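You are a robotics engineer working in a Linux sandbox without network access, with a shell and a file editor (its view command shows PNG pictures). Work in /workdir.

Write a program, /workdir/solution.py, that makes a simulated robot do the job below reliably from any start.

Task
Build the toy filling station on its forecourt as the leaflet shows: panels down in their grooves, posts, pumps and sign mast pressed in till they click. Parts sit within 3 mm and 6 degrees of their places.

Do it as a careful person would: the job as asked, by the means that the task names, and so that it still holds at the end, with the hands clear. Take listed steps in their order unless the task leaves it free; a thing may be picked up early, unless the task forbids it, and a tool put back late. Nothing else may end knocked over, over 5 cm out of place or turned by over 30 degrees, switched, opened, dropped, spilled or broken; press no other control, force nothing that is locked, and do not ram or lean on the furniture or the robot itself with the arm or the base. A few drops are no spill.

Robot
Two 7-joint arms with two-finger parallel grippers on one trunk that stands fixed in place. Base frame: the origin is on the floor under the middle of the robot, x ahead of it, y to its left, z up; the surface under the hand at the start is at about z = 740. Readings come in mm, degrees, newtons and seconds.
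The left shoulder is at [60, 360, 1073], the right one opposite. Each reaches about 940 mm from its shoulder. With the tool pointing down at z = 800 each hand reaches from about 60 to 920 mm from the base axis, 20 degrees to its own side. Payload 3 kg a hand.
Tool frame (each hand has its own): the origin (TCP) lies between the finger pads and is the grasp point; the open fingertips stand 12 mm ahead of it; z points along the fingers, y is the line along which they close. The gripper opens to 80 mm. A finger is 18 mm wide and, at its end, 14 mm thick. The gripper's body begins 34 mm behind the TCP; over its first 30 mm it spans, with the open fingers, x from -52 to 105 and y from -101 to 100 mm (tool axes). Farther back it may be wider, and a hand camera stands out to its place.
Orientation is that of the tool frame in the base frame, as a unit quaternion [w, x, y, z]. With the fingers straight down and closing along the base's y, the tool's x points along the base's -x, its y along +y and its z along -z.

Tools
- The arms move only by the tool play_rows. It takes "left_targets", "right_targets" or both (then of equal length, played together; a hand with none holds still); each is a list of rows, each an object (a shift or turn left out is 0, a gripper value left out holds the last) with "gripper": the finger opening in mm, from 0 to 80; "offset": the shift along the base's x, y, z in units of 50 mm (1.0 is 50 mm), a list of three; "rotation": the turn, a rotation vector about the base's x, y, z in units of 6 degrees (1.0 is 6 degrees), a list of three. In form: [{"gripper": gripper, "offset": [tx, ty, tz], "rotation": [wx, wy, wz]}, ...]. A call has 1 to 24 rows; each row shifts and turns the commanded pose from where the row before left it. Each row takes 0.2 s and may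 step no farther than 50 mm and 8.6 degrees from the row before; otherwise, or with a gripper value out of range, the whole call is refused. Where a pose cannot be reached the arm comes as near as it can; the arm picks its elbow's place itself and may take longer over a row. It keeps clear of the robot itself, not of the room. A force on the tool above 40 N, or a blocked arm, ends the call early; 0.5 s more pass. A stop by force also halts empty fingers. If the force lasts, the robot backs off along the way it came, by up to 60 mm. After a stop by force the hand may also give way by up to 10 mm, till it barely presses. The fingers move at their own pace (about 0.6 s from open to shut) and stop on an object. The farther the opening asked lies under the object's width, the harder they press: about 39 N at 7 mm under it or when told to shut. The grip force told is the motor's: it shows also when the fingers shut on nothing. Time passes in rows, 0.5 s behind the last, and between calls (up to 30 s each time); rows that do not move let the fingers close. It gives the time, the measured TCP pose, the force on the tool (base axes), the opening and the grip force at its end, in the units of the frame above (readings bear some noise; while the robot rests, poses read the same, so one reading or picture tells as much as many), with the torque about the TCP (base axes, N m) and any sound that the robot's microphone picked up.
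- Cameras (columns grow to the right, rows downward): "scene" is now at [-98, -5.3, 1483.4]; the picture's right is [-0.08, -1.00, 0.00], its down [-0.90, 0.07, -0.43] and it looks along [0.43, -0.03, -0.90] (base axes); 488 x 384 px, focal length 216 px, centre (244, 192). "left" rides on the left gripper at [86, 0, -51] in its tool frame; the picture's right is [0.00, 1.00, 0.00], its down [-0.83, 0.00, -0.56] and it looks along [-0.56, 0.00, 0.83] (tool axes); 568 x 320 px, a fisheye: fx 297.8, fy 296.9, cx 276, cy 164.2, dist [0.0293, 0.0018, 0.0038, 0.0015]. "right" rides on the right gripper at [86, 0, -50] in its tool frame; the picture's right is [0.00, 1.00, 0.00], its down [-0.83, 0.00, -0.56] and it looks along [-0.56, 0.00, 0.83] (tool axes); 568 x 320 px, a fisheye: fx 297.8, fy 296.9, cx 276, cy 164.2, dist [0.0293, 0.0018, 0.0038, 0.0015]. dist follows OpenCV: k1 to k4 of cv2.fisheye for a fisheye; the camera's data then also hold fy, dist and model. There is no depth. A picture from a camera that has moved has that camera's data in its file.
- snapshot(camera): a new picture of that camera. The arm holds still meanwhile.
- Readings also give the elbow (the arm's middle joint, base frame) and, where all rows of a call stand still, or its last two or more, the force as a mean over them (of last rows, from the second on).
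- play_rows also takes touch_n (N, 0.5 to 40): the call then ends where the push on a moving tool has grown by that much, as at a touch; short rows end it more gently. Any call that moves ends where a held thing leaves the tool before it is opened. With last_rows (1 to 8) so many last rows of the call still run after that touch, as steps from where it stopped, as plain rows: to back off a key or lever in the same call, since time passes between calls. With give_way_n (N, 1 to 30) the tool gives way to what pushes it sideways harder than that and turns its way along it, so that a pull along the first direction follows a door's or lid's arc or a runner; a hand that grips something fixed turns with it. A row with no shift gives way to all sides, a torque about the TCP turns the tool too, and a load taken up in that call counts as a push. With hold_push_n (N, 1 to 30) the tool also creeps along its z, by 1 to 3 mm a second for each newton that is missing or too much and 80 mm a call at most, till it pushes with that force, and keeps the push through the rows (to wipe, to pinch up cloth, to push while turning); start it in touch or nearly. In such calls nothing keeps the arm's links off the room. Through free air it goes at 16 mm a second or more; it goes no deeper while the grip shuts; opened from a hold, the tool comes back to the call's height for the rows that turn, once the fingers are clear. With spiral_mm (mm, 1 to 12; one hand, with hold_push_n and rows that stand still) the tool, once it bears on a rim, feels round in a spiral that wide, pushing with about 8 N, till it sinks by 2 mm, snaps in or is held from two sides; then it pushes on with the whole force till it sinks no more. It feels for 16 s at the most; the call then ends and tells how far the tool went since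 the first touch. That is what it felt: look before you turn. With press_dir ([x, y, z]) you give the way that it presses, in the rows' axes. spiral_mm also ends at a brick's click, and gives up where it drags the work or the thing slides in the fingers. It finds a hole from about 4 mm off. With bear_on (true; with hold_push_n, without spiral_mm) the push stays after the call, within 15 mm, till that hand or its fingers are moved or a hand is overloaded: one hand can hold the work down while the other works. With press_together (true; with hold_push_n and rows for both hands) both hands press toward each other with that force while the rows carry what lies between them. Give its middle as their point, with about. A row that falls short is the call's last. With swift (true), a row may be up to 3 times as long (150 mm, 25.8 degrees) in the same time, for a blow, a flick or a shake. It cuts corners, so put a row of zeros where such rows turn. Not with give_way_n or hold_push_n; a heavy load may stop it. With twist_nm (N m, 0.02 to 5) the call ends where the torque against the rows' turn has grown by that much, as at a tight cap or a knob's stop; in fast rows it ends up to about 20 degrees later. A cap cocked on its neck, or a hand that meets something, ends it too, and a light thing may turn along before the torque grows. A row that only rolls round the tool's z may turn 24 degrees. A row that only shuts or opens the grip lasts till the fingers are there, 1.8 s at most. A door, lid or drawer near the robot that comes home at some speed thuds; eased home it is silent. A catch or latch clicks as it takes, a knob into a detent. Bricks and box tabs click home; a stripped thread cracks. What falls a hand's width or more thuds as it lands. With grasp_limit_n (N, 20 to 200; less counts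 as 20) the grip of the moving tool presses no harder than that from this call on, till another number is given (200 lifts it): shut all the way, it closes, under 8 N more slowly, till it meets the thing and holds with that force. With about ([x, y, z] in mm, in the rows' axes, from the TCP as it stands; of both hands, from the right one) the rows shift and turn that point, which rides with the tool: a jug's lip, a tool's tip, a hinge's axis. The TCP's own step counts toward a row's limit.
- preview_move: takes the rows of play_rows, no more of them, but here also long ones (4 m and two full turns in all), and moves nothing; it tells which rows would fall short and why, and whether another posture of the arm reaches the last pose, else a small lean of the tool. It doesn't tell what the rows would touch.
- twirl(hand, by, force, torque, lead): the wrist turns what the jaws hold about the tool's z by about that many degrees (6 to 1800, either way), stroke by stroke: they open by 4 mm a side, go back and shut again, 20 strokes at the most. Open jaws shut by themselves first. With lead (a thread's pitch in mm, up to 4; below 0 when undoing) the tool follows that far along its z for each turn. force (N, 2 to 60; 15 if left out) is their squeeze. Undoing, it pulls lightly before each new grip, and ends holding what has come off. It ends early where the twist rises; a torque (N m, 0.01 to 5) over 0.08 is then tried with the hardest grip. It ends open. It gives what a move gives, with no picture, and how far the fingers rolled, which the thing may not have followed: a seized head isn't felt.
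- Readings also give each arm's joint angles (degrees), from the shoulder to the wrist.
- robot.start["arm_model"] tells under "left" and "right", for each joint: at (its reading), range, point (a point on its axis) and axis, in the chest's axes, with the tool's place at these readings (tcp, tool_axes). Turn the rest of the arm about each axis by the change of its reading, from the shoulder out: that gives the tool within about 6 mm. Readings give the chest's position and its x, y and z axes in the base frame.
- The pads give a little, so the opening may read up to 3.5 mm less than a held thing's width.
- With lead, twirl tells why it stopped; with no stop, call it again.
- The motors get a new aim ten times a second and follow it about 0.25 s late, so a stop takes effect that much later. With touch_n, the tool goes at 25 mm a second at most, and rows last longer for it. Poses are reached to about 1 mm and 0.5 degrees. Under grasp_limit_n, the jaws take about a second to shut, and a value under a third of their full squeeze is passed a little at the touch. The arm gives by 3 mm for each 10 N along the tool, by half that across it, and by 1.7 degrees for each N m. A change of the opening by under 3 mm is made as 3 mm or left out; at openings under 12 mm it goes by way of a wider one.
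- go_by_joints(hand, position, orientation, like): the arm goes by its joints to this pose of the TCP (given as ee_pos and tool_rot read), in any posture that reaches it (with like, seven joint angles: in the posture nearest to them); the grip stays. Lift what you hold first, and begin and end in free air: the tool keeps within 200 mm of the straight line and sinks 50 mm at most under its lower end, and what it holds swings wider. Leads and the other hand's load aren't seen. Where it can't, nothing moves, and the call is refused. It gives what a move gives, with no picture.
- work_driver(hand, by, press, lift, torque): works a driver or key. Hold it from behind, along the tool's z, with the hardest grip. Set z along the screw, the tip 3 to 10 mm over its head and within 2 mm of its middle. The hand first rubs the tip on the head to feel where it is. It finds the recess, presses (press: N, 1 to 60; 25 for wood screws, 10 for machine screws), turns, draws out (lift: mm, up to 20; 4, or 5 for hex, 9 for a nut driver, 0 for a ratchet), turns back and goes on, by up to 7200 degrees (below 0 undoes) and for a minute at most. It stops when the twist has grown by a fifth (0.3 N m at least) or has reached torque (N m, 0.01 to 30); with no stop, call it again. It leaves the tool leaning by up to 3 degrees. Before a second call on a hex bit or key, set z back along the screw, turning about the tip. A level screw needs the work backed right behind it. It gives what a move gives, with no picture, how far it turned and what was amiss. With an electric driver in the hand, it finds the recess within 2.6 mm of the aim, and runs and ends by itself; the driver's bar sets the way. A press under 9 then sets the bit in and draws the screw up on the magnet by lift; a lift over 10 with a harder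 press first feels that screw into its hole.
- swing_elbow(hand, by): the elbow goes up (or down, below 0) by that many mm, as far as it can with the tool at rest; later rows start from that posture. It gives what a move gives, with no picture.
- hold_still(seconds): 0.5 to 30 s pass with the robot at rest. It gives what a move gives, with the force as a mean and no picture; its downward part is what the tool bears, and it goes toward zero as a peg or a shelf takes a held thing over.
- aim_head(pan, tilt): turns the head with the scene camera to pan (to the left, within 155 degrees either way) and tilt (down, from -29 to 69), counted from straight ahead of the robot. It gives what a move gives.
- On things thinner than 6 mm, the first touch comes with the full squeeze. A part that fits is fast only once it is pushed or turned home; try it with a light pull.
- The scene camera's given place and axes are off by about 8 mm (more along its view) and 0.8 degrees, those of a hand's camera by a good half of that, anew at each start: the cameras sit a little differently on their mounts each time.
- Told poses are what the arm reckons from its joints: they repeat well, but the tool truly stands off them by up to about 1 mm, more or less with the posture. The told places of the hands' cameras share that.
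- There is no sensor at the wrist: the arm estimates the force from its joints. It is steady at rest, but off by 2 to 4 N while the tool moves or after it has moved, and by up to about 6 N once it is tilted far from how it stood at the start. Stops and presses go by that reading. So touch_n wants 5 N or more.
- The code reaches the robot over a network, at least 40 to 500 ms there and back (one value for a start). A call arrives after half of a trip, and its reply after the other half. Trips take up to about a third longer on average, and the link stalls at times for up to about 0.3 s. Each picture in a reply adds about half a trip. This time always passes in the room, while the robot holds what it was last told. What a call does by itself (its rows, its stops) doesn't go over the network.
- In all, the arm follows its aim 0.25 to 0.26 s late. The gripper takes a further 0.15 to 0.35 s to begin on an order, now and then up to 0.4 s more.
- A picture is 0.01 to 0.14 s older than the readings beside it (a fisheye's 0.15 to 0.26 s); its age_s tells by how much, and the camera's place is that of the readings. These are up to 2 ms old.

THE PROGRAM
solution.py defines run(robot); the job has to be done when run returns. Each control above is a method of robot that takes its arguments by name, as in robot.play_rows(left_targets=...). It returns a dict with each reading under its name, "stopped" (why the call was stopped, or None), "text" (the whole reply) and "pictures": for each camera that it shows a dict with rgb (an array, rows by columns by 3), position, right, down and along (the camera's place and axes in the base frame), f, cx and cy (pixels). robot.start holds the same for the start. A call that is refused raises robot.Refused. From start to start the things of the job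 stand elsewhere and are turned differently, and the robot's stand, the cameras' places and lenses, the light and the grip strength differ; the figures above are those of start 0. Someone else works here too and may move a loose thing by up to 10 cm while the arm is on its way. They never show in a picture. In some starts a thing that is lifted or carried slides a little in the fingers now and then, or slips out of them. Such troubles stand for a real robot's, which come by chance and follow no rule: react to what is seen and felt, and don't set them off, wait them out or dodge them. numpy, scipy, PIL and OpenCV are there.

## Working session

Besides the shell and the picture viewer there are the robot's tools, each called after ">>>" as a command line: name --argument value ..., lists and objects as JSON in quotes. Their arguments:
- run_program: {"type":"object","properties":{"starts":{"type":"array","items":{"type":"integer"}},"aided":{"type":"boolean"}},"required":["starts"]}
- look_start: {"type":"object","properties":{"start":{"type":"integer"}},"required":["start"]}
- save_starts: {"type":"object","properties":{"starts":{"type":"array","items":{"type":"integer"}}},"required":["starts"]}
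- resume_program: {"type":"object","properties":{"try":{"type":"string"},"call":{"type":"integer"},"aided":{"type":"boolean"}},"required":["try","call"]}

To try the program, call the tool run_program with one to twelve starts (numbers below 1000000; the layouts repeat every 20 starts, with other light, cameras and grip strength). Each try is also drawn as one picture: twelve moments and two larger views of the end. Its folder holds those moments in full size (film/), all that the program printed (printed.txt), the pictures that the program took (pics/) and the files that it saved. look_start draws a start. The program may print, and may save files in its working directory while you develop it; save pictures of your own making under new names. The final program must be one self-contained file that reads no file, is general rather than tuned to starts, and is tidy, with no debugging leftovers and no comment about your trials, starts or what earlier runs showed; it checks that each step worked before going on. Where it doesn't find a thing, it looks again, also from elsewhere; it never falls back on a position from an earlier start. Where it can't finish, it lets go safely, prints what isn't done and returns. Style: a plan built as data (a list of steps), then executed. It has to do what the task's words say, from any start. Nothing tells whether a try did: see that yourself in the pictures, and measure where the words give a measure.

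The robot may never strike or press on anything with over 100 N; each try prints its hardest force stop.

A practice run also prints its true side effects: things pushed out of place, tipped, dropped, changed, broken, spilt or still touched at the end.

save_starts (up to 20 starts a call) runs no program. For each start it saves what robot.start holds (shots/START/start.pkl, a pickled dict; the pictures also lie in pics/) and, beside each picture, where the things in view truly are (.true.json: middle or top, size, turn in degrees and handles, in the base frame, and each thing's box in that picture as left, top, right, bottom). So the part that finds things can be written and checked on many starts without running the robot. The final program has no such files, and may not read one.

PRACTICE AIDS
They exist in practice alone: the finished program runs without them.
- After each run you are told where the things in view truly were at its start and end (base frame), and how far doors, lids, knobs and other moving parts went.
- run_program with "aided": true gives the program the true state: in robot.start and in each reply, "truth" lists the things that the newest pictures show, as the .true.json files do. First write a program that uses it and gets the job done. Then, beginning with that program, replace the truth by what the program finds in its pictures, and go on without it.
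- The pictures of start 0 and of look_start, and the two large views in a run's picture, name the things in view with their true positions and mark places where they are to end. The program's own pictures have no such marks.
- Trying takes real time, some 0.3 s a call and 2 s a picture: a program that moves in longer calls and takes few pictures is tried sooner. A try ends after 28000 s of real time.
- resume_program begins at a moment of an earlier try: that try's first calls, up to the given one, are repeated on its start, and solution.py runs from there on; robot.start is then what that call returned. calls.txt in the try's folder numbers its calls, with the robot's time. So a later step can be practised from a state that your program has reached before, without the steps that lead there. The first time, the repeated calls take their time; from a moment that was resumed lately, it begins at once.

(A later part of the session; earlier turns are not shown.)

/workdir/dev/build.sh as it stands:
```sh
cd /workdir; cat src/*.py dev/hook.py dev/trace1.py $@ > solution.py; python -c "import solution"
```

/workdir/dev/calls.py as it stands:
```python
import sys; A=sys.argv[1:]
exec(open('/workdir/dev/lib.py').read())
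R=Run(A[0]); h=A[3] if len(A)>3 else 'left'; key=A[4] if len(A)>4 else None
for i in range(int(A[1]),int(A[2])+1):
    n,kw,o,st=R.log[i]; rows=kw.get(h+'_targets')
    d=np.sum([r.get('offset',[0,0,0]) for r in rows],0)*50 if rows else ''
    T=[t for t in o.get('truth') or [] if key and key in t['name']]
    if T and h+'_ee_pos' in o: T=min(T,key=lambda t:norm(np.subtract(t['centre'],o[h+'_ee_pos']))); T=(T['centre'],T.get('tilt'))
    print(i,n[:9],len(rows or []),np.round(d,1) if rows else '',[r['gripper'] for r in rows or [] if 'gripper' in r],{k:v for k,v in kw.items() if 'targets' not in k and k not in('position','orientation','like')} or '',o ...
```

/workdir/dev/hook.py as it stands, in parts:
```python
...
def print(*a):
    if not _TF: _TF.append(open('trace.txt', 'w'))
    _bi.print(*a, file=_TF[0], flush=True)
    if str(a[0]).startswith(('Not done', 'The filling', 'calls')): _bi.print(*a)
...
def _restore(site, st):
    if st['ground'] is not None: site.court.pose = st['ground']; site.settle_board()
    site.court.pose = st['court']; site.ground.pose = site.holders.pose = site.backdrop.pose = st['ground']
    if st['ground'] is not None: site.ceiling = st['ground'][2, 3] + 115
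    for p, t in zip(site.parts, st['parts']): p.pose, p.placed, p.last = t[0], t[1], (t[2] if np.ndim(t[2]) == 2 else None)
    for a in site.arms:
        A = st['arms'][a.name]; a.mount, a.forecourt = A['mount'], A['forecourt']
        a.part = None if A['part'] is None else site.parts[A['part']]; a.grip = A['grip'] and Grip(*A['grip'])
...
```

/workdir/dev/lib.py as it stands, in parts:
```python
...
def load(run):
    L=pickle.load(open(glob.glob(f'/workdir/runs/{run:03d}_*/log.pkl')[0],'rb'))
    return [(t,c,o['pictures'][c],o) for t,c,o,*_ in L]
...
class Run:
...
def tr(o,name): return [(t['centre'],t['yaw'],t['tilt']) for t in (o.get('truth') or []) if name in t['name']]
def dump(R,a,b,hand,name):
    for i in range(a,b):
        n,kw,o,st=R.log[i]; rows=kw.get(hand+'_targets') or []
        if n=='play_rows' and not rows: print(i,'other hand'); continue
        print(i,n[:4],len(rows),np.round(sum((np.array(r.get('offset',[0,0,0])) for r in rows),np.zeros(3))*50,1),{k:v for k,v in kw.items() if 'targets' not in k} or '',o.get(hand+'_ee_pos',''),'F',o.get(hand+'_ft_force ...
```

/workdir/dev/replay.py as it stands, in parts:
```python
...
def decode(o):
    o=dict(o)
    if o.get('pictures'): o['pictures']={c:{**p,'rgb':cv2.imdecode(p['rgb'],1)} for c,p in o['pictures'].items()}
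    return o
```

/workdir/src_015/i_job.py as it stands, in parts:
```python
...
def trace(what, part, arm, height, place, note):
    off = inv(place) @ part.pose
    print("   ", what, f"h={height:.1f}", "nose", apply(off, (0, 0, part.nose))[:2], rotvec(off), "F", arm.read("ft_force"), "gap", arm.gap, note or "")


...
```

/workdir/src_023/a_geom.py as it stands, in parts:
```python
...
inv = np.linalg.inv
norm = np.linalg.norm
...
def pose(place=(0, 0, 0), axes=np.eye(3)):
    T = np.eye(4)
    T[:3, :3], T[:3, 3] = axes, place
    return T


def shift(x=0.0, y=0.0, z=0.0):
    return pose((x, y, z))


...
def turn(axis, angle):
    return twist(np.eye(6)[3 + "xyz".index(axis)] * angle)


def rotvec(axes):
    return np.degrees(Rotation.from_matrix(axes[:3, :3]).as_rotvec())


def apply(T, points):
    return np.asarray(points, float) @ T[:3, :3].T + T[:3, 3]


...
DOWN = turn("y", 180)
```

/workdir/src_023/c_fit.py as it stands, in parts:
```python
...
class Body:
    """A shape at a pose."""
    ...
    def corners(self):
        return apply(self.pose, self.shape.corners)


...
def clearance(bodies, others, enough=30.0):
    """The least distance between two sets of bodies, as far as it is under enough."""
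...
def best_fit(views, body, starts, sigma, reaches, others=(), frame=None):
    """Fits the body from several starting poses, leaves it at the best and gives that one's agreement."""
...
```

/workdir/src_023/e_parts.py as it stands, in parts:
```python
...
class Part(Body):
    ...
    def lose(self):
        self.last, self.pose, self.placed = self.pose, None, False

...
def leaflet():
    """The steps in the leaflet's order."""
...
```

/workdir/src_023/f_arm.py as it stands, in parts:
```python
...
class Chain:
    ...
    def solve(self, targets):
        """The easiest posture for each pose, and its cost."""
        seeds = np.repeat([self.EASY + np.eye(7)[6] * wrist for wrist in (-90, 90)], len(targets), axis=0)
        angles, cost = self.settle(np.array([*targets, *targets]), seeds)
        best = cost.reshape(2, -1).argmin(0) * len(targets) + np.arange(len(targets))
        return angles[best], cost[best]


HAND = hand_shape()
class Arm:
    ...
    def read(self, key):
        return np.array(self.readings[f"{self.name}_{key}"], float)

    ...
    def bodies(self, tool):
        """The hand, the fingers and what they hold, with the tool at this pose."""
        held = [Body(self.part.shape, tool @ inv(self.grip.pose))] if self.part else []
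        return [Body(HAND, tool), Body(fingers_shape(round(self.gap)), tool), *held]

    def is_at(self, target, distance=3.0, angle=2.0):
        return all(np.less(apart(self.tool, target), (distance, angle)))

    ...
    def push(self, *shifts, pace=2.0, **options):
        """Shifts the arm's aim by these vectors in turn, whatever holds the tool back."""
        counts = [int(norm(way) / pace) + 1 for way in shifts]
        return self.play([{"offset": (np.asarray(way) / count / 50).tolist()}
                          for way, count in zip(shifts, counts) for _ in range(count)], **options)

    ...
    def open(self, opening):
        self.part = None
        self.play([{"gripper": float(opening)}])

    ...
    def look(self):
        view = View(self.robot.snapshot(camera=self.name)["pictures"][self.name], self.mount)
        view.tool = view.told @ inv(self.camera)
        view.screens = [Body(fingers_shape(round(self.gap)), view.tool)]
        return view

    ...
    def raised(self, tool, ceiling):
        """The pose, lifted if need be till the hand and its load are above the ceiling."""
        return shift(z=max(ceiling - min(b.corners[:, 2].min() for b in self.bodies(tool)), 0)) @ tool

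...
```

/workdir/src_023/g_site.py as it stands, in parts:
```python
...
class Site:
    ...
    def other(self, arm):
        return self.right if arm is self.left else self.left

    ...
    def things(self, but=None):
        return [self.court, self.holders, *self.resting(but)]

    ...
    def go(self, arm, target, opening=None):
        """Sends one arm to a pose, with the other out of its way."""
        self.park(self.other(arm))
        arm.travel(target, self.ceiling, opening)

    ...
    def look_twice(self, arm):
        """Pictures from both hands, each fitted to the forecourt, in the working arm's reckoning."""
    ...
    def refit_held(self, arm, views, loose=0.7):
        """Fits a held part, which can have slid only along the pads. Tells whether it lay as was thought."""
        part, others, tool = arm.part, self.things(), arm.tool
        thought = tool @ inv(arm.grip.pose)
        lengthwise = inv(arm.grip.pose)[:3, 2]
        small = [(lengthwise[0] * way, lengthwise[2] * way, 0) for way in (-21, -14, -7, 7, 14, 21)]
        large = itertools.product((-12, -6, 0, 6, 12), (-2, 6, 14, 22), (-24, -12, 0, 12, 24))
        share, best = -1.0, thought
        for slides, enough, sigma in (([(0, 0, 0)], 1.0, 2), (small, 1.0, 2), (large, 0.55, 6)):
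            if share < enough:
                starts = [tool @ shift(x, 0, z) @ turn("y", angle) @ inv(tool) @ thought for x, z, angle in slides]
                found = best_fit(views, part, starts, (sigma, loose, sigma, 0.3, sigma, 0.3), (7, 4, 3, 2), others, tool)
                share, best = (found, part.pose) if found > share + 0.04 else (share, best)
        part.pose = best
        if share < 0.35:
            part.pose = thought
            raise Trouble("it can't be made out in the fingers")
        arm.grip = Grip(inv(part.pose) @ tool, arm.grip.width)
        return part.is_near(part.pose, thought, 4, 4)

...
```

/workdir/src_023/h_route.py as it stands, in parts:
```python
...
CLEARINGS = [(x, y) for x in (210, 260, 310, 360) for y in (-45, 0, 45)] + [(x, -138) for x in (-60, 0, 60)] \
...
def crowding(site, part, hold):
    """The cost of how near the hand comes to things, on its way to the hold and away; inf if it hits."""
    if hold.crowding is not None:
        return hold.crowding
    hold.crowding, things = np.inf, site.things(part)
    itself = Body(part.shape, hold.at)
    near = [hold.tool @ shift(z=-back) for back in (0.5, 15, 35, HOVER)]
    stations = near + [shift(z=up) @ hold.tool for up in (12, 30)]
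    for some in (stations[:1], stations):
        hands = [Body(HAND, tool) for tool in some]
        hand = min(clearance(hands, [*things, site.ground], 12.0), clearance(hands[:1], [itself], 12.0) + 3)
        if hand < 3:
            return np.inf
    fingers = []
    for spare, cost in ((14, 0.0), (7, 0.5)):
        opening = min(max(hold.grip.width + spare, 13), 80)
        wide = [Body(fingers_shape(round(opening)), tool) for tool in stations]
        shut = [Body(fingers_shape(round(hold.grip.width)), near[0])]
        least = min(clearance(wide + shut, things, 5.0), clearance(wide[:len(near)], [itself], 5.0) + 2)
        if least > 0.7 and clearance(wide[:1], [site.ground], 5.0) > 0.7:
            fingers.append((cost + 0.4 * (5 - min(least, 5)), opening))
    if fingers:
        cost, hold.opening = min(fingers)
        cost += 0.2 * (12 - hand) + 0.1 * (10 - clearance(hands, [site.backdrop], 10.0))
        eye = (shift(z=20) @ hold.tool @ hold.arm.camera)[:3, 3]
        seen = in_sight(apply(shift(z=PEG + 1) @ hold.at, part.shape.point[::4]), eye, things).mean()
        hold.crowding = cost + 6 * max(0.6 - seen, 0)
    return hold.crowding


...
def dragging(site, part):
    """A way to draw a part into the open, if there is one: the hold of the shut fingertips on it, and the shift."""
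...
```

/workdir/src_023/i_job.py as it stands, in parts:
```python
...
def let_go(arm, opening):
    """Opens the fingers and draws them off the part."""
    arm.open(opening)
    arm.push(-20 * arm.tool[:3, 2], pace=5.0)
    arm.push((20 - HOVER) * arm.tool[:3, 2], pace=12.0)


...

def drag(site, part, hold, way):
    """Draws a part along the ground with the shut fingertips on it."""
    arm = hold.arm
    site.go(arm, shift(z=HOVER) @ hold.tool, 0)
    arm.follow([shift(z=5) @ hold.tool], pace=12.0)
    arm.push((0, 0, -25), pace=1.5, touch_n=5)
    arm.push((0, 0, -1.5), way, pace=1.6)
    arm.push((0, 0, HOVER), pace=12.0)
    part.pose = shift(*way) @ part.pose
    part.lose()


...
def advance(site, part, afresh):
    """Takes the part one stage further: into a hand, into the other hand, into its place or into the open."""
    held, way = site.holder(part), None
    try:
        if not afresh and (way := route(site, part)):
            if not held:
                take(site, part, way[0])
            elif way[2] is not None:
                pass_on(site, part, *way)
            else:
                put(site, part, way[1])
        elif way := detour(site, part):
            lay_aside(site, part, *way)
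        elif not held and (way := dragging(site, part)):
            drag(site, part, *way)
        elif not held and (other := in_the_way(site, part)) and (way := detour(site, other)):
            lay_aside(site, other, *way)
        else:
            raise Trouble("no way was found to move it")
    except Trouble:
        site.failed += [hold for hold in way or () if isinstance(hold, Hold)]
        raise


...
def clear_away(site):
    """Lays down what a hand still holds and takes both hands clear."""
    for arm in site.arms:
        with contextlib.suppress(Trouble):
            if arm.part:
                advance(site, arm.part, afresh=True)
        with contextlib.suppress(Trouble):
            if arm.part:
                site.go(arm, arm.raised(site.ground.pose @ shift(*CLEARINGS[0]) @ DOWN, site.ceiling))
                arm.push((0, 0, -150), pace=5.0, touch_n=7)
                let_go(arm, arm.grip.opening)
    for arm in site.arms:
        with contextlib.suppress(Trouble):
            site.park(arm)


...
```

View /tmp/m.png

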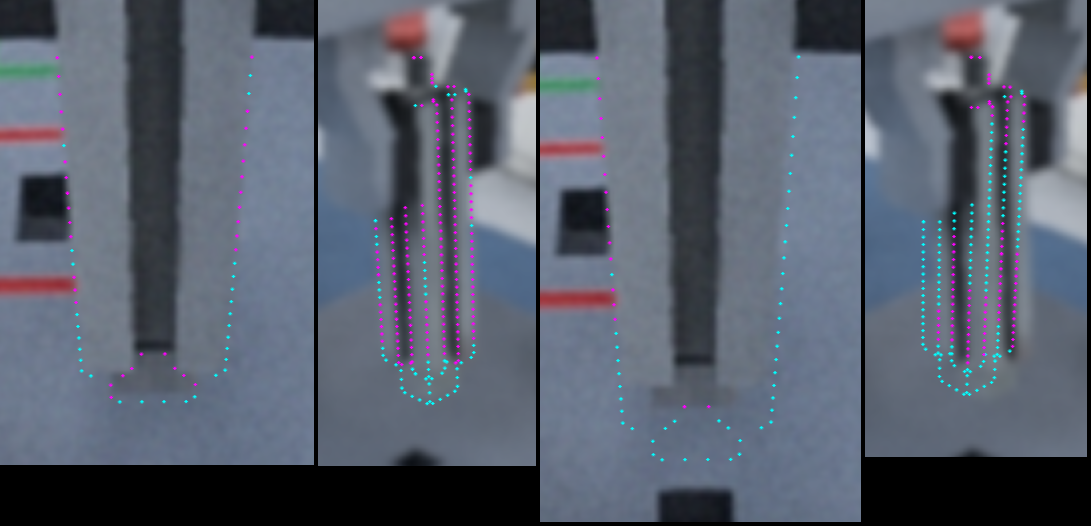

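```bash
cd /workdir && cat > dev/t_held.py <<'E'
"""Candidates of the held-part fit against the truth: python dev/t_held.py OUT RUN..."""
import sys,re; A=sys.argv[1:]
exec(open('/workdir/dev/lib.py').read())
KEY = dict(zip([p.name for p in leaflet()], ['post']*4+['wall','window','door','roof','mast','red toy','green toy','ramp']))
def cases(run):
    R=Run(run); L=open(R.d+'/trace.txt').read().split('\n')
    for l in L:
        m=re.match(r'\s*\[(\d+)\] held (\S+) (\S+)',l)
        if not m: continue
        n=int(m[1]); two=m[3]!='moved'; first=n-1 if two else n
        try: site=R.site(first-1)
        except Exception as e: continue
        _restore(site,R.log[first][3])
        arm=next((a for a in site.arms if a.part),None)
        if not arm: continue
        snaps=iter(range(first,n+1)); site.robot.snapshot=lambda camera: RP.decode(R.log[next(snaps)][2]); site.robot.play_rows=lambda **k: R.log[first-1][2]
        if two: views=site.look_twice(arm)
        else:
            view=site.other(arm).look(); view.screens+=arm.bodies(arm.tool)[:2]; views=[view]
        T=[t for k in range(first,n+1) for t in tr(R.log[k][2],KEY[arm.part.name])]
        if not T: continue
        t=min(T,key=lambda t:norm(arm.tool[:3,3]-t[0]))
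        yield n,site,arm,views,(0.7 if two else 2.0),t
if __name__=='__main__':
  out=[]
  for run in A[1:]:
    for n,site,arm,views,loose,t in cases(run):
        part,tool=arm.part,arm.tool; thought=tool@inv(arm.grip.pose); Lw=inv(arm.grip.pose)[:3,2]; C=[]
        if part.colour!='grey' and norm(apply(thought,part.shape.middle)-t[0])<3: continue
        for w,a in [(0,0),(0,4),(0,-4),*[(w,0) for w in (-21,-14,-7,7,14,21)]]:
            st=tool@shift(Lw[0]*w,0,Lw[2]*w)@turn('y',a)@inv(tool)@thought
            f=best_fit(views,part,[st],(2,loose,2,.3,2,.3),(7,4,3,2),site.things(),tool)
            d=inv(tool)@part.pose@inv(thought)@tool
            C.append((w,a,f,norm(d[:3,3]),rotvec(d)[1],norm(part.middle-t[0]),clearance([part],[Body(HAND,tool)])))
        out.append((run,n,part.name,len(views),norm(apply(thought,part.shape.middle)-t[0]),np.array(C)))
    pickle.dump(out,open(A[0],'wb'))
E
export OMP_NUM_THREADS=1; cd /workdir; RA=$(cd runs; ls -d 023_* 021_*); RB=$(cd runs; ls -d 017_* 018_*); (timeout 1500 python dev/t_held.py /tmp/ha.pkl $RA > /tmp/ha.txt 2>&1 &); timeout 570 python dev/t_held.py /tmp/hb.pkl $RB 2>&1 | tail -5; cat /tmp/ha.txt | tail -3; pgrep -f t_held
```

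```text
(no output)
```

```bash
cd /workdir && cat > /tmp/t4.py <<'E'
import pickle,numpy as np
np.set_printoptions(suppress=True,precision=2,linewidth=200)
D=pickle.load(open('/tmp/ha.pkl','rb'))+pickle.load(open('/tmp/hb.pkl','rb')); print(len(D))
for run,n,name,nv,e0,C in D:
    base=C[:3][C[:3,2].argmax()]; S=C[3:]; b=S[S[:,2].argmax()]; ideal=C[C[:,5].argmin()]
    if (b[2]>C[0,2]-0.03 and abs(b[5]-C[0,5])>2) or C[0,5]>3.5:
        print(run[:3],run[9:],n,name[:8],nv,f'e0 {e0:.0f} | still {C[0,2]:.2f} e{C[0,5]:.0f} | turned {base[2]:.2f} e{base[5]:.0f} | slid {b[2]:.2f} by {b[3]:.0f} e{b[5]:.0f} cl {b[6]:.0f}')
E
python /tmp/t4.py
```

```text
235
021 110 163 post 4 2 e0 0 | still 0.51 e0 | turned 0.52 e0 | slid 0.49 by 22 e22 cl -7
021 110 848 ramp 2 e0 15 | still 0.20 e13 | turned 0.20 e13 | slid 0.63 by 16 e1 cl 30
021 113 384 blue win 2 e0 18 | still 0.26 e16 | turned 0.26 e19 | slid 0.44 by 21 e4 cl 30
021 114 411 post 4 1 e0 5 | still 0.40 e5 | turned 0.44 e5 | slid 0.32 by 5 e7 cl 24
021 114 423 post 4 1 e0 8 | still 0.42 e7 | turned 0.42 e7 | slid 0.37 by 13 e15 cl 17
021 114 435 post 4 1 e0 7 | still 0.46 e7 | turned 0.46 e7 | slid 0.43 by 5 e8 cl 19
021 114 448 post 4 1 e0 8 | still 0.46 e7 | turned 0.46 e7 | slid 0.43 by 4 e8 cl 21
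021 114 459 post 4 1 e0 2 | still 0.35 e2 | turned 0.45 e5 | slid 0.36 by 7 e9 cl 26
021 114 469 post 4 1 e0 7 | still 0.54 e4 | turned 0.54 e4 | slid 0.37 by 14 e20 cl 30
021 114 492 post 4 1 e0 16 | still 0.32 e16 | turned 0.39 e17 | slid 0.30 by 7 e21 cl 30
021 114 502 post 4 1 e0 19 | still 0.31 e19 | turned 0.38 e23 | slid 0.36 by 2 e21 cl 30
021 114 514 post 4 1 e0 21 | still 0.41 e20 | turned 0.41 e20 | slid 0.35 by 4 e18 cl 30
021 114 526 post 4 1 e0 19 | still 0.38 e18 | turned 0.38 e18 | slid 0.37 by 12 e12 cl 30
021 118 115 post 2 2 e0 2 | still 0.55 e2 | turned 0.80 e0 | slid 0.55 by 14 e13 cl 27
021 118 126 post 2 2 e0 2 | still 0.52 e1 | turned 0.84 e1 | slid 0.59 by 15 e15 cl 26
021 118 136 post 2 2 e0 15 | still 0.43 e15 | turned 0.49 e12 | slid 0.78 by 14 e1 cl 16
021 119 70 post 1 2 e0 4 | still 0.45 e4 | turned 0.60 e2 | slid 0.52 by 6 e7 cl 10
023 201 150 post 3 2 e0 2 | still 0.53 e1 | turned 0.67 e1 | slid 0.51 by 12 e11 cl 4
023 202 206 post 4 2 e0 2 | still 0.43 e1 | turned 0.51 e1 | slid 0.48 by 21 e20 cl -5
023 207 151 post 3 2 e0 2 | still 0.49 e2 | turned 0.75 e1 | slid 0.50 by 5 e5 cl 12
017 36 529 ramp 2 e0 15 | still 0.14 e15 | turned 0.19 e13 | slid 0.69 by 15 e1 cl 30
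017 38 109 post 2 2 e0 2 | still 0.52 e1 | turned 0.76 e0 | slid 0.56 by 9 e8 cl 24
017 38 118 post 2 2 e0 7 | still 0.53 e7 | turned 0.55 e4 | slid 0.77 by 8 e1 cl 17
017 38 191 post 4 2 e0 3 | still 0.43 e4 | turned 0.80 e1 | slid 0.48 by 5 e7 cl 11
017 38 201 post 4 2 e0 8 | still 0.48 e10 | turned 0.56 e3 | slid 0.73 by 9 e1 cl 17
017 42 111 post 2 2 e0 2 | still 0.52 e1 | turned 0.52 e1 | slid 0.51 by 9 e9 cl 7
017 44 141 post 3 2 e0 16 | still 0.54 e16 | turned 0.54 e16 | slid 0.73 by 17 e1 cl 28
017 53 187 post 4 2 e0 3 | still 0.50 e2 | turned 0.76 e1 | slid 0.57 by 9 e8 cl 23
017 53 196 post 4 2 e0 8 | still 0.61 e8 | turned 0.61 e8 | slid 0.75 by 8 e0 cl 16
017 54 233 post 4 1 e0 3 | still 0.42 e2 | turned 0.69 e1 | slid 0.56 by 3 e4 cl 30
018 108 137 post 2 2 e0 11 | still 0.57 e10 | turned 0.57 e10 | slid 0.60 by 12 e1 cl 28
018 108 148 post 2 2 e0 10 | still 0.55 e12 | turned 0.55 e12 | slid 0.63 by 21 e10 cl 30
018 108 158 post 2 2 e0 9 | still 0.35 e8 | turned 0.37 e10 | slid 0.63 by 8 e1 cl 29
018 108 285 yellow w 2 e0 14 | still 0.41 e12 | turned 0.45 e9 | slid 0.84 by 14 e1 cl 30
018 111 164 post 3 2 e0 21 | still 0.41 e19 | turned 0.43 e21 | slid 0.41 by 15 e35 cl 1
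018 112 263 blue win 2 e0 19 | still 0.34 e19 | turned 0.34 e21 | slid 0.74 by 20 e2 cl 30
```

```bash
cd /workdir && python - <<'E'
def sub(p,old,new,n=1):
    s=open(p).read(); assert s.count(old)==n,(p,old,s.count(old)); open(p,'w').write(s.replace(old,new))
sub('src/g_site.py','''        small = [(lengthwise[0] * way, lengthwise[2] * way, 0) for way in (-21, -14, -7, 7, 14, 21)]
        large = itertools.product((-12, -6, 0, 6, 12), (-2, 6, 14, 22), (-24, -12, 0, 12, 24))
        share, best = -1.0, thought
        for slides, enough, sigma in (([(0, 0, 0)], 1.0, 2), (small, 1.0, 2), (large, 0.55, 6)):
            if share < enough:
                starts = [tool @ shift(x, 0, z) @ turn("y", angle) @ inv(tool) @ thought for x, z, angle in slides]
                found = best_fit(views, part, starts, (sigma, loose, sigma, 0.3, sigma, 0.3), (7, 4, 3, 2), others, tool)
                share, best = (found, part.pose) if found > share + 0.04 else (share, best)
''','''        turned = [(0, 0, angle) for angle in (-8, -4, 4, 8)]
        slid = [(*way * lengthwise[::2], angle) for way in (-21, -14, -7, 7, 14, 21) for angle in (-4, 0, 4)]
        skewed = itertools.product((-12, -6, 0, 6, 12), (-2, 6, 14, 22), (-24, -12, 0, 12, 24))
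        share, best = -1.0, thought
        for slides, enough, sigma in (([(0, 0, 0)], 1.0, 2), (turned, 0.85, 2), (slid, 0.85, 2), (skewed, 0.55, 6)):
            starts = [tool @ shift(x, 0, z) @ turn("y", angle) @ inv(tool) @ thought for x, z, angle in slides]
            starts = [at for at in starts if share < enough and arm.has_room(at)]
            if starts:
                freedom = (sigma, loose, sigma, 0.3, sigma, 0.3)
                found = best_fit(views, part, starts, freedom, (7, 4, 3, 2), others, tool)
                share, best = (found, part.pose) if found > share + 0.04 else (share, best)
''')
sub('src/f_arm.py','''    def is_at(self, target''','''    def has_room(self, at):
        """Tells whether the held part can lie at this pose without reaching into the hand."""
        return clearance([Body(self.part.shape, at)], [Body(HAND, self.tool)], 1.0) > 0

    def is_at(self, target''')
sub('src/i_job.py','''def drag(site, part, hold, way):''','''def set_down(site, arm):
    """Sets the held part down on the freest spot, by touch alone."""
    part = arm.part
    tools = [arm.raised(site.ground.pose @ shift(*spot) @ turn("z", 90) @ DOWN, site.ceiling) for spot in CLEARINGS]
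    room = np.array([clearance(arm.bodies(shift(z=-125) @ tool), site.things()) for tool in tools])
    site.go(arm, tools[np.argmin(arm.chain.solve(tools)[1] - room / 4)])
    arm.push((0, 0, -170), pace=5.0, touch_n=7)
    let_go(arm, arm.grip.opening)
    part.lose()


def drag(site, part, hold, way):''')
sub('src/i_job.py','''        elif not held and (way := dragging(site, part)):
            drag(site, part, *way)
        elif not held and (other := in_the_way''','''        elif held:
            set_down(site, held)
        elif way := dragging(site, part):
            drag(site, part, *way)
        elif (other := in_the_way''')
sub('src/i_job.py','''                site.go(arm, arm.raised(site.ground.pose @ shift(*CLEARINGS[0]) @ DOWN, site.ceiling))
                arm.push((0, 0, -150), pace=5.0, touch_n=7)
                let_go(arm, arm.grip.opening)
''','''                set_down(site, arm)
''')
E
sh dev/show.sh 023_start203 170 | sed -n '/== ramp/,$p' | grep -v "0\.[0-3]. v=1" | head -14;  sh dev/show.sh 023_start209 170 | sed -n '/== red pump/,$p' | head -8; sh dev/show.sh 022 170 | sed -n '/== ramp/,$p' | head -8;  sh dev/show.sh 023_start211 170 | sed -n '/== sign mast/,/== red pump/p' | grep -v "0\.[0-3]. v=1"
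```

```text
== ramp 887.6
 [512] route 1.3s r w63.6 at[28. 0. 14.] lean10 yaw-159 c3.5+0.0 -> r w63.6 at[28. 0. 14.] lean10 yaw90 c0.5+0.0 
 [519] play_rows stopped=stopped in row 6 (right hand): the force on the tool passed its limit at 40 N (the readings are from after the stop); the commanded pose is now t
ramp: the fingers did not get hold of it
 [521] LOST ramp placed=False
 [528] refit_lying ramp 0.69 v=2 n=7 [ 325. -242. 757.] err 2 tilt 0/0 d=267
 [528] route 1.1s r w63.6 at[44. 0. 14.] lean10 yaw21 c3.2+0.0 -> r w63.6 at[44. 0. 14.] lean10 yaw-90 c1.1+0.0 
 [540] go_by_joints stopped=stopped (right hand): the held thing left the tool; the commanded pose is now the measured one heard=thud
 [540] LOST ramp placed=False
ramp: it slipped out of the fingers
 [546] refit_lying ramp 0.66 v=2 n=8 [ 432. -302. 760.] err 2 tilt 173/173 d=284
 [546] route 10.3s r w63.6 at[45. 0. 3.] lean27 yaw7 c2.6+0.0 -> l w63.6 at[15. 0. 25.] lean10 yaw-90 c4.1+1.0 meet [ 486. -231. 978.]
 [556] route 1.9s -> l w63.6 at[15. 0. 25.] lean10 yaw-90 c4.1+1.0 meet [ 486. -231. 978.]
 [560] go_by_joints left True [ 486. -51. 1017.] elbow [ 169. 301.2 1374.9]
== red pump 611.2
 [389] route 9.3s l w27.9 at[ 0. -4. 9.] lean10 yaw-54 c1.6+0.0 -> r w19.8 at[ 0. 0. 48.] lean0 yaw90 c0.9+0.7 meet [484. -80. 933.]
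 [396] play_rows stopped=stopped in row 6 (left hand): the force on the tool passed its limit at 40 N (the readings are from after the stop); the commanded pose is now th
red pump: the fingers did not get hold of it
 [398] LOST red pump placed=False
 [400] go_by_joints left True [ 430. 490. 1036.] elbow [ 10.1 327.9 1394. ]
 [407] refit_lying red pump 0.82 v=2 n=7 [323. 5. 758.] err 0 tilt 89/90 d=268
 [407] route 13.5s l w27.9 at[ 0. -4. 9.] lean11 yaw-54 c3.6+0.0 -> r w19.8 at[ 0. 0. 48.] lean0 yaw90 c2.9+0.7 meet [484. -80. 933.]
== ramp 1429.0
 [569] route 1.7s r w63.6 at[44. 0. 14.] lean10 yaw-7 c0.9+0.0 -> r w63.6 at[44. 0. 14.] lean10 yaw-89 c1.0+0.0 
 [578] play_rows stopped=stopped in row 1 (right hand): the force on the tool passed its limit at 40 N (the readings are from after the stop); the commanded pose is now t
ramp: the fingers did not get hold of it
 [581] LOST ramp placed=False
 [587] refit_lying ramp 0.72 v=2 n=7 [ 662. -154. 758.] err 1 tilt 1/0 d=269
 [587] route 1.1s r w63.6 at[30. 0. 25.] lean10 yaw-6 c1.5+1.0 -> r w63.6 at[30. 0. 25.] lean10 yaw-89 c1.7+0.0 
 [601] vantage yaw-30 lean26 d318
== sign mast 533.2
 [345] route 9.1s r w39.8 at[ 0. -7. 71.] lean10 yaw39 c0.4+0.0 -> l w14.2 at[ 0. 0. 85.] lean0 yaw-90 c1.1+0.0 meet [ 584. -180. 933.]
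 [357] route 2.5s -> l w14.2 at[ 0. 0. 85.] lean0 yaw-90 c1.1+0.0 meet [ 584. -180. 933.]
 [364] held 0.81/100 moved [ 0.23 -0.07 2.28 0.16 -4.56 0.03] gap 39.1
 [366] NO ROUTE
 [366] detour r w39.8 at[-0. -9. 71.] lean50 yaw90 c0.0+0.0 -> r w39.8 at[-0. -9. 71.] lean6 yaw120 c1.5+0.0 [ 587.74 -346.23 763.8 ]
 [371] play_rows stopped=stopped in row 21 (right hand): TOUCH
 [374] LOST sign mast placed=False
 [380] refit_lying sign mast 0.64 v=2 n=7 [ 603. -371. 755.] err 1 tilt 90/90 d=277
 [380] route 8.8s r w13.5 at[ 0. -7. 6.] lean0 yaw120 c0.1+0.0 -> l w14.2 at[ 0. 0. 85.] lean0 yaw-90 c1.1+0.0 meet [ 584. -180. 941.]
 [390] route 3.7s -> l w14.2 at[ 0. 0. 85.] lean0 yaw-90 c1.1+0.0 meet [ 584. -180. 940.]
 [397] held 0.76/107 moved [-0.79 -0.22 -0.08 0.16 0.15 0.01] gap 13.2
 [407] play_rows stopped=stopped in row 18 (left hand): the held thing left the tool; the commanded pose is now the measured one heard=thud
 [407] LOST sign mast placed=False
sign mast: it slipped out of the fingers
 [415] refit_lying sign mast 0.62 v=2 n=8 [ 725. -106. 763.] err 1 tilt 102/102 d=280
 [415] refit_lying sign mast 0.67 v=2 n=7 [ 725. -106. 763.] err 1 tilt 103/102 d=280
 [415] route 8.9s r w13.5 at[ 0. -7. 38.] lean3 yaw14 c0.2+0.0 -> l w39.8 at[ 0. 0. 85.] lean0 yaw-0 c2.1+0.0 meet [ 584. -180. 933.]
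 [418] refit_lying sign mast 0.65 v=1 n=5 [ 725. -105. 762.] err 1 tilt 102/102 d=151
 [425] route 2.1s -> l w39.8 at[ 0. 0. 85.] lean0 yaw-0 c2.1+0.0 meet [ 584. -180. 933.]
 [427] go_by_joints stopped=stopped (right hand): the held thing left the tool; the commanded pose is now the measured one heard=thud
 [427] LOST sign mast placed=False
sign mast: it slipped out of the fingers
 [433] refit_lying sign mast 0.69 v=2 n=8 [ 665. -110. 768.] err 1 tilt 90/90 d=263
 [433] route 9.1s r w13.5 at[ 0. -10. 6.] lean0 yaw45 c0.4+0.0 -> l w39.8 at[ 0. 0. 85.] lean0 yaw180 c3.2+0.0 meet [ 584. -180. 939.]
 [443] route 1.6s -> l w39.8 at[ 0. 0. 85.] lean0 yaw180 c3.2+0.0 meet [ 584. -180. 938.]
 [450] held 0.78/212 moved [-0.76 0.54 -0.82 0.01 0.43 -0.14] gap 13.0
 [457] route 1.0s -> l w39.8 at[ 0. 0. 84.] lean0 yaw180 c3.2+0.0 
 [462] vantage yaw45 lean26 d288
 [464] go_by_joints right True [ 561. -210. 955.] elbow [ 141. -333.9 1388. ]
 [468] refit_forecourt right 0.89 [ 0.55 0.36 1.65 -0.07 0.1 0.2 ]
 [468] held 0.85/171 0.54/201 moved [-0.32 0.21 -0.15 0.29 0.08 -0.14] gap 39.5
 [470] push h=8.3 nose [0.41 0.1 ] [-0.01 -0. -0.18] F [-1.8 1.4 9.4] 
 [474] refit_forecourt right 0.91 [ 0.5 0.47 1.54 -0.1 0.13 0.18]
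 [474] held 0.86/171 0.54/201 moved [ 0.29 -0.22 0.08 0.06 0.01 -0.02] gap 39.5
 [476] push h=5.1 nose [ 0.13 -0.55] [-0.39 0.07 -0.17] F [-0.7 0.8 1.7] 
 [477] push h=1.9 nose [ 0.23 -0.56] [-0.5 0.07 -0.17] F [-0.7 1.3 1.2] 
 [482] play_rows heard=snap
 [489] refit_forecourt right 0.90 [ 0.44 0.65 1.59 -0.11 0.11 0.13]
 [489] sits [ 0.09 0.35 -0.4 0.29 0.09 -0.14]
== red pump 864.0
```

```bash
cd /workdir && python dev/calls.py 023_start203 516 520 right ramp | grep -v snapshot| cut -c1-200; python dev/calls.py 023_start203 531 536 right ramp | grep -v snapshot| cut -c1-200; echo; python dev/calls.py 023_start209 393 397 left "red toy" | grep -v snapshot| cut -c1-200;  python dev/calls.py 023_start209 410 415 left "red toy" | grep -v snapshot| cut -c1-200; echo; python dev/calls.py 022_start114 573 579 right ramp | grep -v snapshot| cut -c1-200; echo;  python dev/calls.py 021_start113 814 818 left "red toy" | grep -v snapshot| cut -c1-200; python - <<'E'
exec(open('/workdir/dev/lib.py').read())
for r,n,i in (('023_start203',519,11),('023_start209',396,9),('022_start114',577,11),('021_start113',817,9)):
    R=Run(r); s=R.site(n-1,False); _restore(s,R.log[n][3]); p=s.parts[i]; print(r,np.round(p.middle,1),'lowest',p.corners[:,2].min().round(1),'board',(s.ground.pose[2,3]-14).round(1), 'courts',[a.forecourt[2,3].round(1) for a in s.arms]); print(R.log[n][2]['text'][:300])
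E
```

```text
516 play_rows 6 [  1.5   0.1 -74.2] [77.6]  [334.1, -238.4, 815.3] [0.2, 1.3, 0.4] 79.9 0.1  ([326.0, -241.0, 758.0], 0)
518 play_rows 4 [ -4.8  -1.4 -29.5] [77.6]  [329.0, -239.2, 786.2] [-0.3, 1.4, 0.7] 79.9 0.1  ([326.0, -241.0, 758.0], 0)
519 play_rows 6 [ -3.7  -2.  -25. ] [] {'touch_n': 12} [326.4, -242.0, 761.8] [0.7, 2.5, 1.3] 79.9 0.1  ([326.0, -241.0, 758.0], 0)
520 play_rows 1 [0 0 0] [77.6]  [326.4, -242.0, 761.9] [0.5, 2.5, 1.2] 79.9 0.2  ([326.0, -241.0, 758.0], 0)
532 play_rows 4 [ -4.1  -2.2 -28.8] [77.6]  [344.5, -234.8, 786.0] [-0.4, 2.8, 1.0] 79.9 0.1  ([326.0, -241.0, 758.0], 0)
533 play_rows 5 [ -4.4  -1.2 -24.6] [] {'touch_n': 12} [339.6, -236.1, 761.5] [-0.2, 2.9, 1.2] 79.9 0.1  ([326.0, -241.0, 758.0], 0)
534 play_rows 1 [0 0 0] [0.0]  [339.6, -236.2, 761.5] [-0.3, 2.8, 1.3] 63.6 39.8  ([326.0, -241.0, 758.0], 0)
535 play_rows 1 [0 0 0] []  [339.6, -236.2, 761.5] [-0.2, 2.9, 1.3] 63.6 39.9  ([326.0, -241.0, 758.0], 0)
536 play_rows 5 [ 0.  0. 20.] []  [339.9, -236.0, 782.0] [-0.7, 3.2, -1.0] 63.6 40.5  ([326.0, -241.0, 778.0], 0)

393 play_rows 6 [  0.6   0.1 -74.2] [41.9]  [310.7, 24.0, 814.4] [0.6, -1.0, 2.2] 41.6 0.1  ([323.0, 5.0, 758.0], 90)
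395 play_rows 4 [  3.1  -6.8 -28.8] [41.9]  [314.1, 17.0, 785.9] [-0.7, 0.3, 1.4] 41.6 0.0  ([323.0, 5.0, 758.0], 90)
396 play_rows 6 [  2.5  -3.5 -24.8] [] {'touch_n': 12} [316.6, 13.1, 762.2] [1.9, -0.4, 0.5] 41.6 0.0  ([323.0, 5.0, 758.0], 90)
397 play_rows 1 [0 0 0] [41.9]  [316.6, 13.1, 762.1] [1.8, -0.2, 0.2] 41.6 0.0  ([323.0, 5.0, 758.0], 90)
410 play_rows 1 [0. 0. 0.] []  [430.2, 490.7, 1035.9] [1.8, 0.4, -0.1] 41.6 0.1  ([323.0, 5.0, 758.0], 90)
411 go_by_joi 0  [] {'hand': 'left'} [309.1, 23.7, 939.7] [0.4, 0.2, 0.4] 41.6 0.1  ([323.0, 5.0, 758.0], 90)
412 play_rows 9 [  -0.1   -0.1 -124.5] [41.9]  [309.0, 23.8, 814.6] [1.2, 0.5, 0.6] 41.6 0.1  ([323.0, 5.0, 758.0], 90)
414 play_rows 4 [  4.6  -6.3 -28.9] [41.9]  [313.3, 17.2, 785.9] [1.1, 1.0, 0.7] 41.6 0.0  ([323.0, 5.0, 758.0], 90)
415 play_rows 6 [  3.2  -3.3 -24.7] [] {'touch_n': 12} [316.3, 13.8, 761.9] [0.7, -0.1, 0.6] 41.6 0.0  ([323.0, 5.0, 758.0], 90)

573 play_rows 2 [-0.2  0.1 -3.5] []  [687.8, -156.7, 890.9] [-1.0, 2.5, 1.5] 79.5 0.2  ([663.0, -155.0, 758.0], 0)
574 play_rows 6 [ -0.7  -1.1 -75.2] [77.6]  [686.1, -158.0, 814.9] [0.2, 2.2, 1.3] 79.5 0.1  ([663.0, -155.0, 758.0], 0)
576 play_rows 4 [ -3.3   1.3 -28.5] [77.6]  [683.0, -156.2, 787.1] [-0.6, 1.3, -0.3] 79.5 0.0  ([663.0, -155.0, 758.0], 0)
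577 play_rows 6 [ -4.4  -0.  -25.3] [] {'touch_n': 12} [679.2, -156.7, 762.2] [-1.4, 0.3, 1.3] 79.5 0.0  ([663.0, -155.0, 758.0], 0)
578 play_rows 1 [0 0 0] [0.0]  [679.1, -156.2, 762.6] [0.1, 1.1, 0.1] 69.9 0.0  ([663.0, -155.0, 758.0], 0)
579 play_rows 1 [0 0 0] []  [679.3, -156.3, 762.7] [-0.1, 1.1, 0.1] 69.9 0.1  ([663.0, -155.0, 758.0], 0)

814 play_rows 6 [ -0.8   0.8 -74.8] [41.9]  [314.7, 73.6, 815.6] [0.4, 0.5, 0.8] 41.9 0.0  ([316.0, 51.0, 758.0], 90)
816 play_rows 4 [  1.6  -6.1 -29.6] [41.9]  [316.2, 67.5, 785.4] [1.1, 0.3, 0.9] 41.9 0.1  ([316.0, 51.0, 758.0], 90)
817 play_rows 5 [  0.3  -4.3 -24. ] [] {'touch_n': 12} [316.6, 63.9, 761.9] [0.4, 1.7, 2.1] 41.9 0.2  ([316.0, 51.0, 758.0], 90)
818 play_rows 1 [0 0 0] [41.9]  [316.7, 63.9, 762.0] [0.8, 1.7, 1.9] 41.9 0.2  ([316.0, 51.0, 758.0], 90)
023_start203 [ 325.2 -241.3  757.3] lowest 747.1 board 747.0 courts [np.float64(761.5), np.float64(761.0)]
t: 905.1
left_ee_pos: [430.1, 339.2, 1036.3]
left_tool_rot: [-0.001, 0.001, 1.0, 0.002]
left_ft_force: [0.1, -1.1, -0.5]
left_wrist_torque: [0.03, 0.06, 0.21]
left_finger_gap: 42.2
left_grip_force: 0.1
left_joint angles: [35.2, -33.6, -30.8, 152.3, -19.6, 59.1, 19.1]
left_elbow: [-10.1, 461.0, 1375.
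023_start209 [324.2   3.2 757.3] lowest 747.1 board 746.9 courts [np.float64(761.4), np.float64(760.9)]
t: 635.8
left_ee_pos: [316.6, 13.1, 762.2]
left_tool_rot: [0.087, 0.446, 0.89, -0.04]
left_ft_force: [1.9, -0.4, 0.5]
left_wrist_torque: [-0.26, 0.19, -0.05]
left_finger_gap: 41.6
left_grip_force: 0.0
left_joint angles: [55.8, 24.3, -6.7, 152.3, -22.1, -8.0, 18.9]
left_elbow: [183.1, 196.0, 1327.3]

022_start114 [ 662.7 -154.3  757.8] lowest 747.6 board 747.3 courts [np.float64(761.4), np.float64(761.3)]
t: 1450.0
left_ee_pos: [430.1, 440.4, 1036.4]
left_tool_rot: [0.0, -0.003, 1.0, 0.001]
left_ft_force: [1.5, 0.0, -2.3]
left_wrist_torque: [-0.11, 0.18, 0.05]
left_finger_gap: 42.5
left_grip_force: 0.1
left_joint angles: [30.4, -36.1, -40.8, 150.6, -26.2, 61.0, 9.2]
left_elbow: [-30.1, 475.0, 1365.1]
021_start113 [316.7  50.5 757.5] lowest 747.5 board 747.0 courts [np.float64(761.2), np.float64(761.0)]
t: 1866.0
left_ee_pos: [316.6, 63.9, 761.9]
left_tool_rot: [0.064, 0.701, 0.708, -0.059]
left_ft_force: [0.4, 1.7, 2.1]
left_wrist_torque: [-0.22, 0.2, 0.25]
left_finger_gap: 41.9
left_grip_force: 0.2
left_joint angles: [27.0, 22.8, 25.2, 156.4, 33.2, -6.3, -73.0]
left_elbow: [215.0, 242.1, 1335.2]
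```

```bash
cd /workdir && python - <<'E'
def sub(p,old,new,n=1):
    s=open(p).read(); assert s.count(old)==n,(p,old,s.count(old)); open(p,'w').write(s.replace(old,new))
sub('src/h_route.py','''        if least > 0.7 and clearance(wide[:1], [site.ground], 5.0) > 0.7:
            fingers.append((cost + 0.4 * (5 - min(least, 5)), opening))
''','''        above = clearance(wide[:1], [site.ground], 2.7)
        if min(least, above) > 0.7:
            fingers.append((cost + 0.4 * (5 - min(least, 5)) + 0.7 * (2.7 - above), opening))
''')
E
cat > dev/t_held2.py <<'E'
import sys; B=sys.argv[1:]; __name__='x'; exec(open('/workdir/dev/t_held.py').read()); import time
cnt=0;tt=0
for run in B:
    for n,site,arm,views,loose,t in cases(run):
        part=arm.part; e0=norm(apply(arm.tool@inv(arm.grip.pose),part.shape.middle)-t[0]); t0=time.process_time()
        try: r=site.refit_held(arm,views,loose)
        except Trouble: r='TROUBLE'
        e=norm(part.middle-t[0]); cnt+=1; tt+=time.process_time()-t0
        if e>2.6 or r is not True: print(run,n,part.name,len(views),f'e0 {e0:.0f} e {e:.0f}',r,flush=True)
print(cnt,tt/cnt)
E
export OMP_NUM_THREADS=1; RA=$(cd runs; ls -d 023_* 021_*); RB=$(cd runs; ls -d 017_* 018_*); (timeout 1500 python dev/t_held2.py $RA > /tmp/ha.txt 2>&1 &); timeout 1500 python dev/t_held2.py $RB > /tmp/hb.txt 2>&1; while pgrep -f t_held2 >/dev/null; do sleep 3; done; cat /tmp/ha.txt /tmp/hb.txt
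```

```text
021_start110 848 ramp 2 e0 15 e 1 False
021_start113 384 blue window 2 e0 18 e 1 False
021_start114 401 post 4 1 e0 2 e 5 False
021_start114 411 post 4 1 e0 5 e 6 True
021_start114 423 post 4 1 e0 8 e 7 True
021_start114 435 post 4 1 e0 7 e 7 True
021_start114 448 post 4 1 e0 8 e 2 False
021_start114 459 post 4 1 e0 2 e 6 False
021_start114 469 post 4 1 e0 7 e 4 True
021_start114 481 post 4 1 e0 4 e 16 False
021_start114 492 post 4 1 e0 16 e 17 True
021_start114 502 post 4 1 e0 19 e 23 False
021_start114 514 post 4 1 e0 21 e 20 True
021_start114 526 post 4 1 e0 19 e 18 True
021_start114 580 post 4 2 e0 2 e 1 False
021_start118 136 post 2 2 e0 15 e 1 False
023_start205 359 sign mast 1 e0 1 e 3 True
023_start211 364 sign mast 1 e0 4 e 1 False
377 0.8264481127029168
017_start36 529 ramp 2 e0 15 e 1 False
017_start38 118 post 2 2 e0 7 e 1 False
017_start38 201 post 4 2 e0 8 e 1 False
017_start41 529 ramp 2 e0 2 e 3 True
017_start42 350 sign mast 1 e0 0 e 3 True
017_start44 141 post 3 2 e0 16 e 1 False
017_start53 196 post 4 2 e0 8 e 0 False
018_start105 502 sign mast 1 e0 1 e 4 True
018_start108 137 post 2 2 e0 11 e 10 True
018_start108 148 post 2 2 e0 10 e 10 False
018_start108 158 post 2 2 e0 9 e 1 False
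018_start108 285 yellow wall 2 e0 14 e 1 False
018_start109 105 post 1 1 e0 5 e 2 False
018_start111 164 post 3 2 e0 21 e 1 False
018_start111 520 red pump 1 e0 1 e 3 True
018_start112 263 blue window 2 e0 19 e 2 False
018_start115 619 green pump 1 e0 0 e 3 True
367 0.7609183202506822
```

```bash
cd /workdir && sh dev/build.sh && cp -r src src_024
```

```text
(no output)
```

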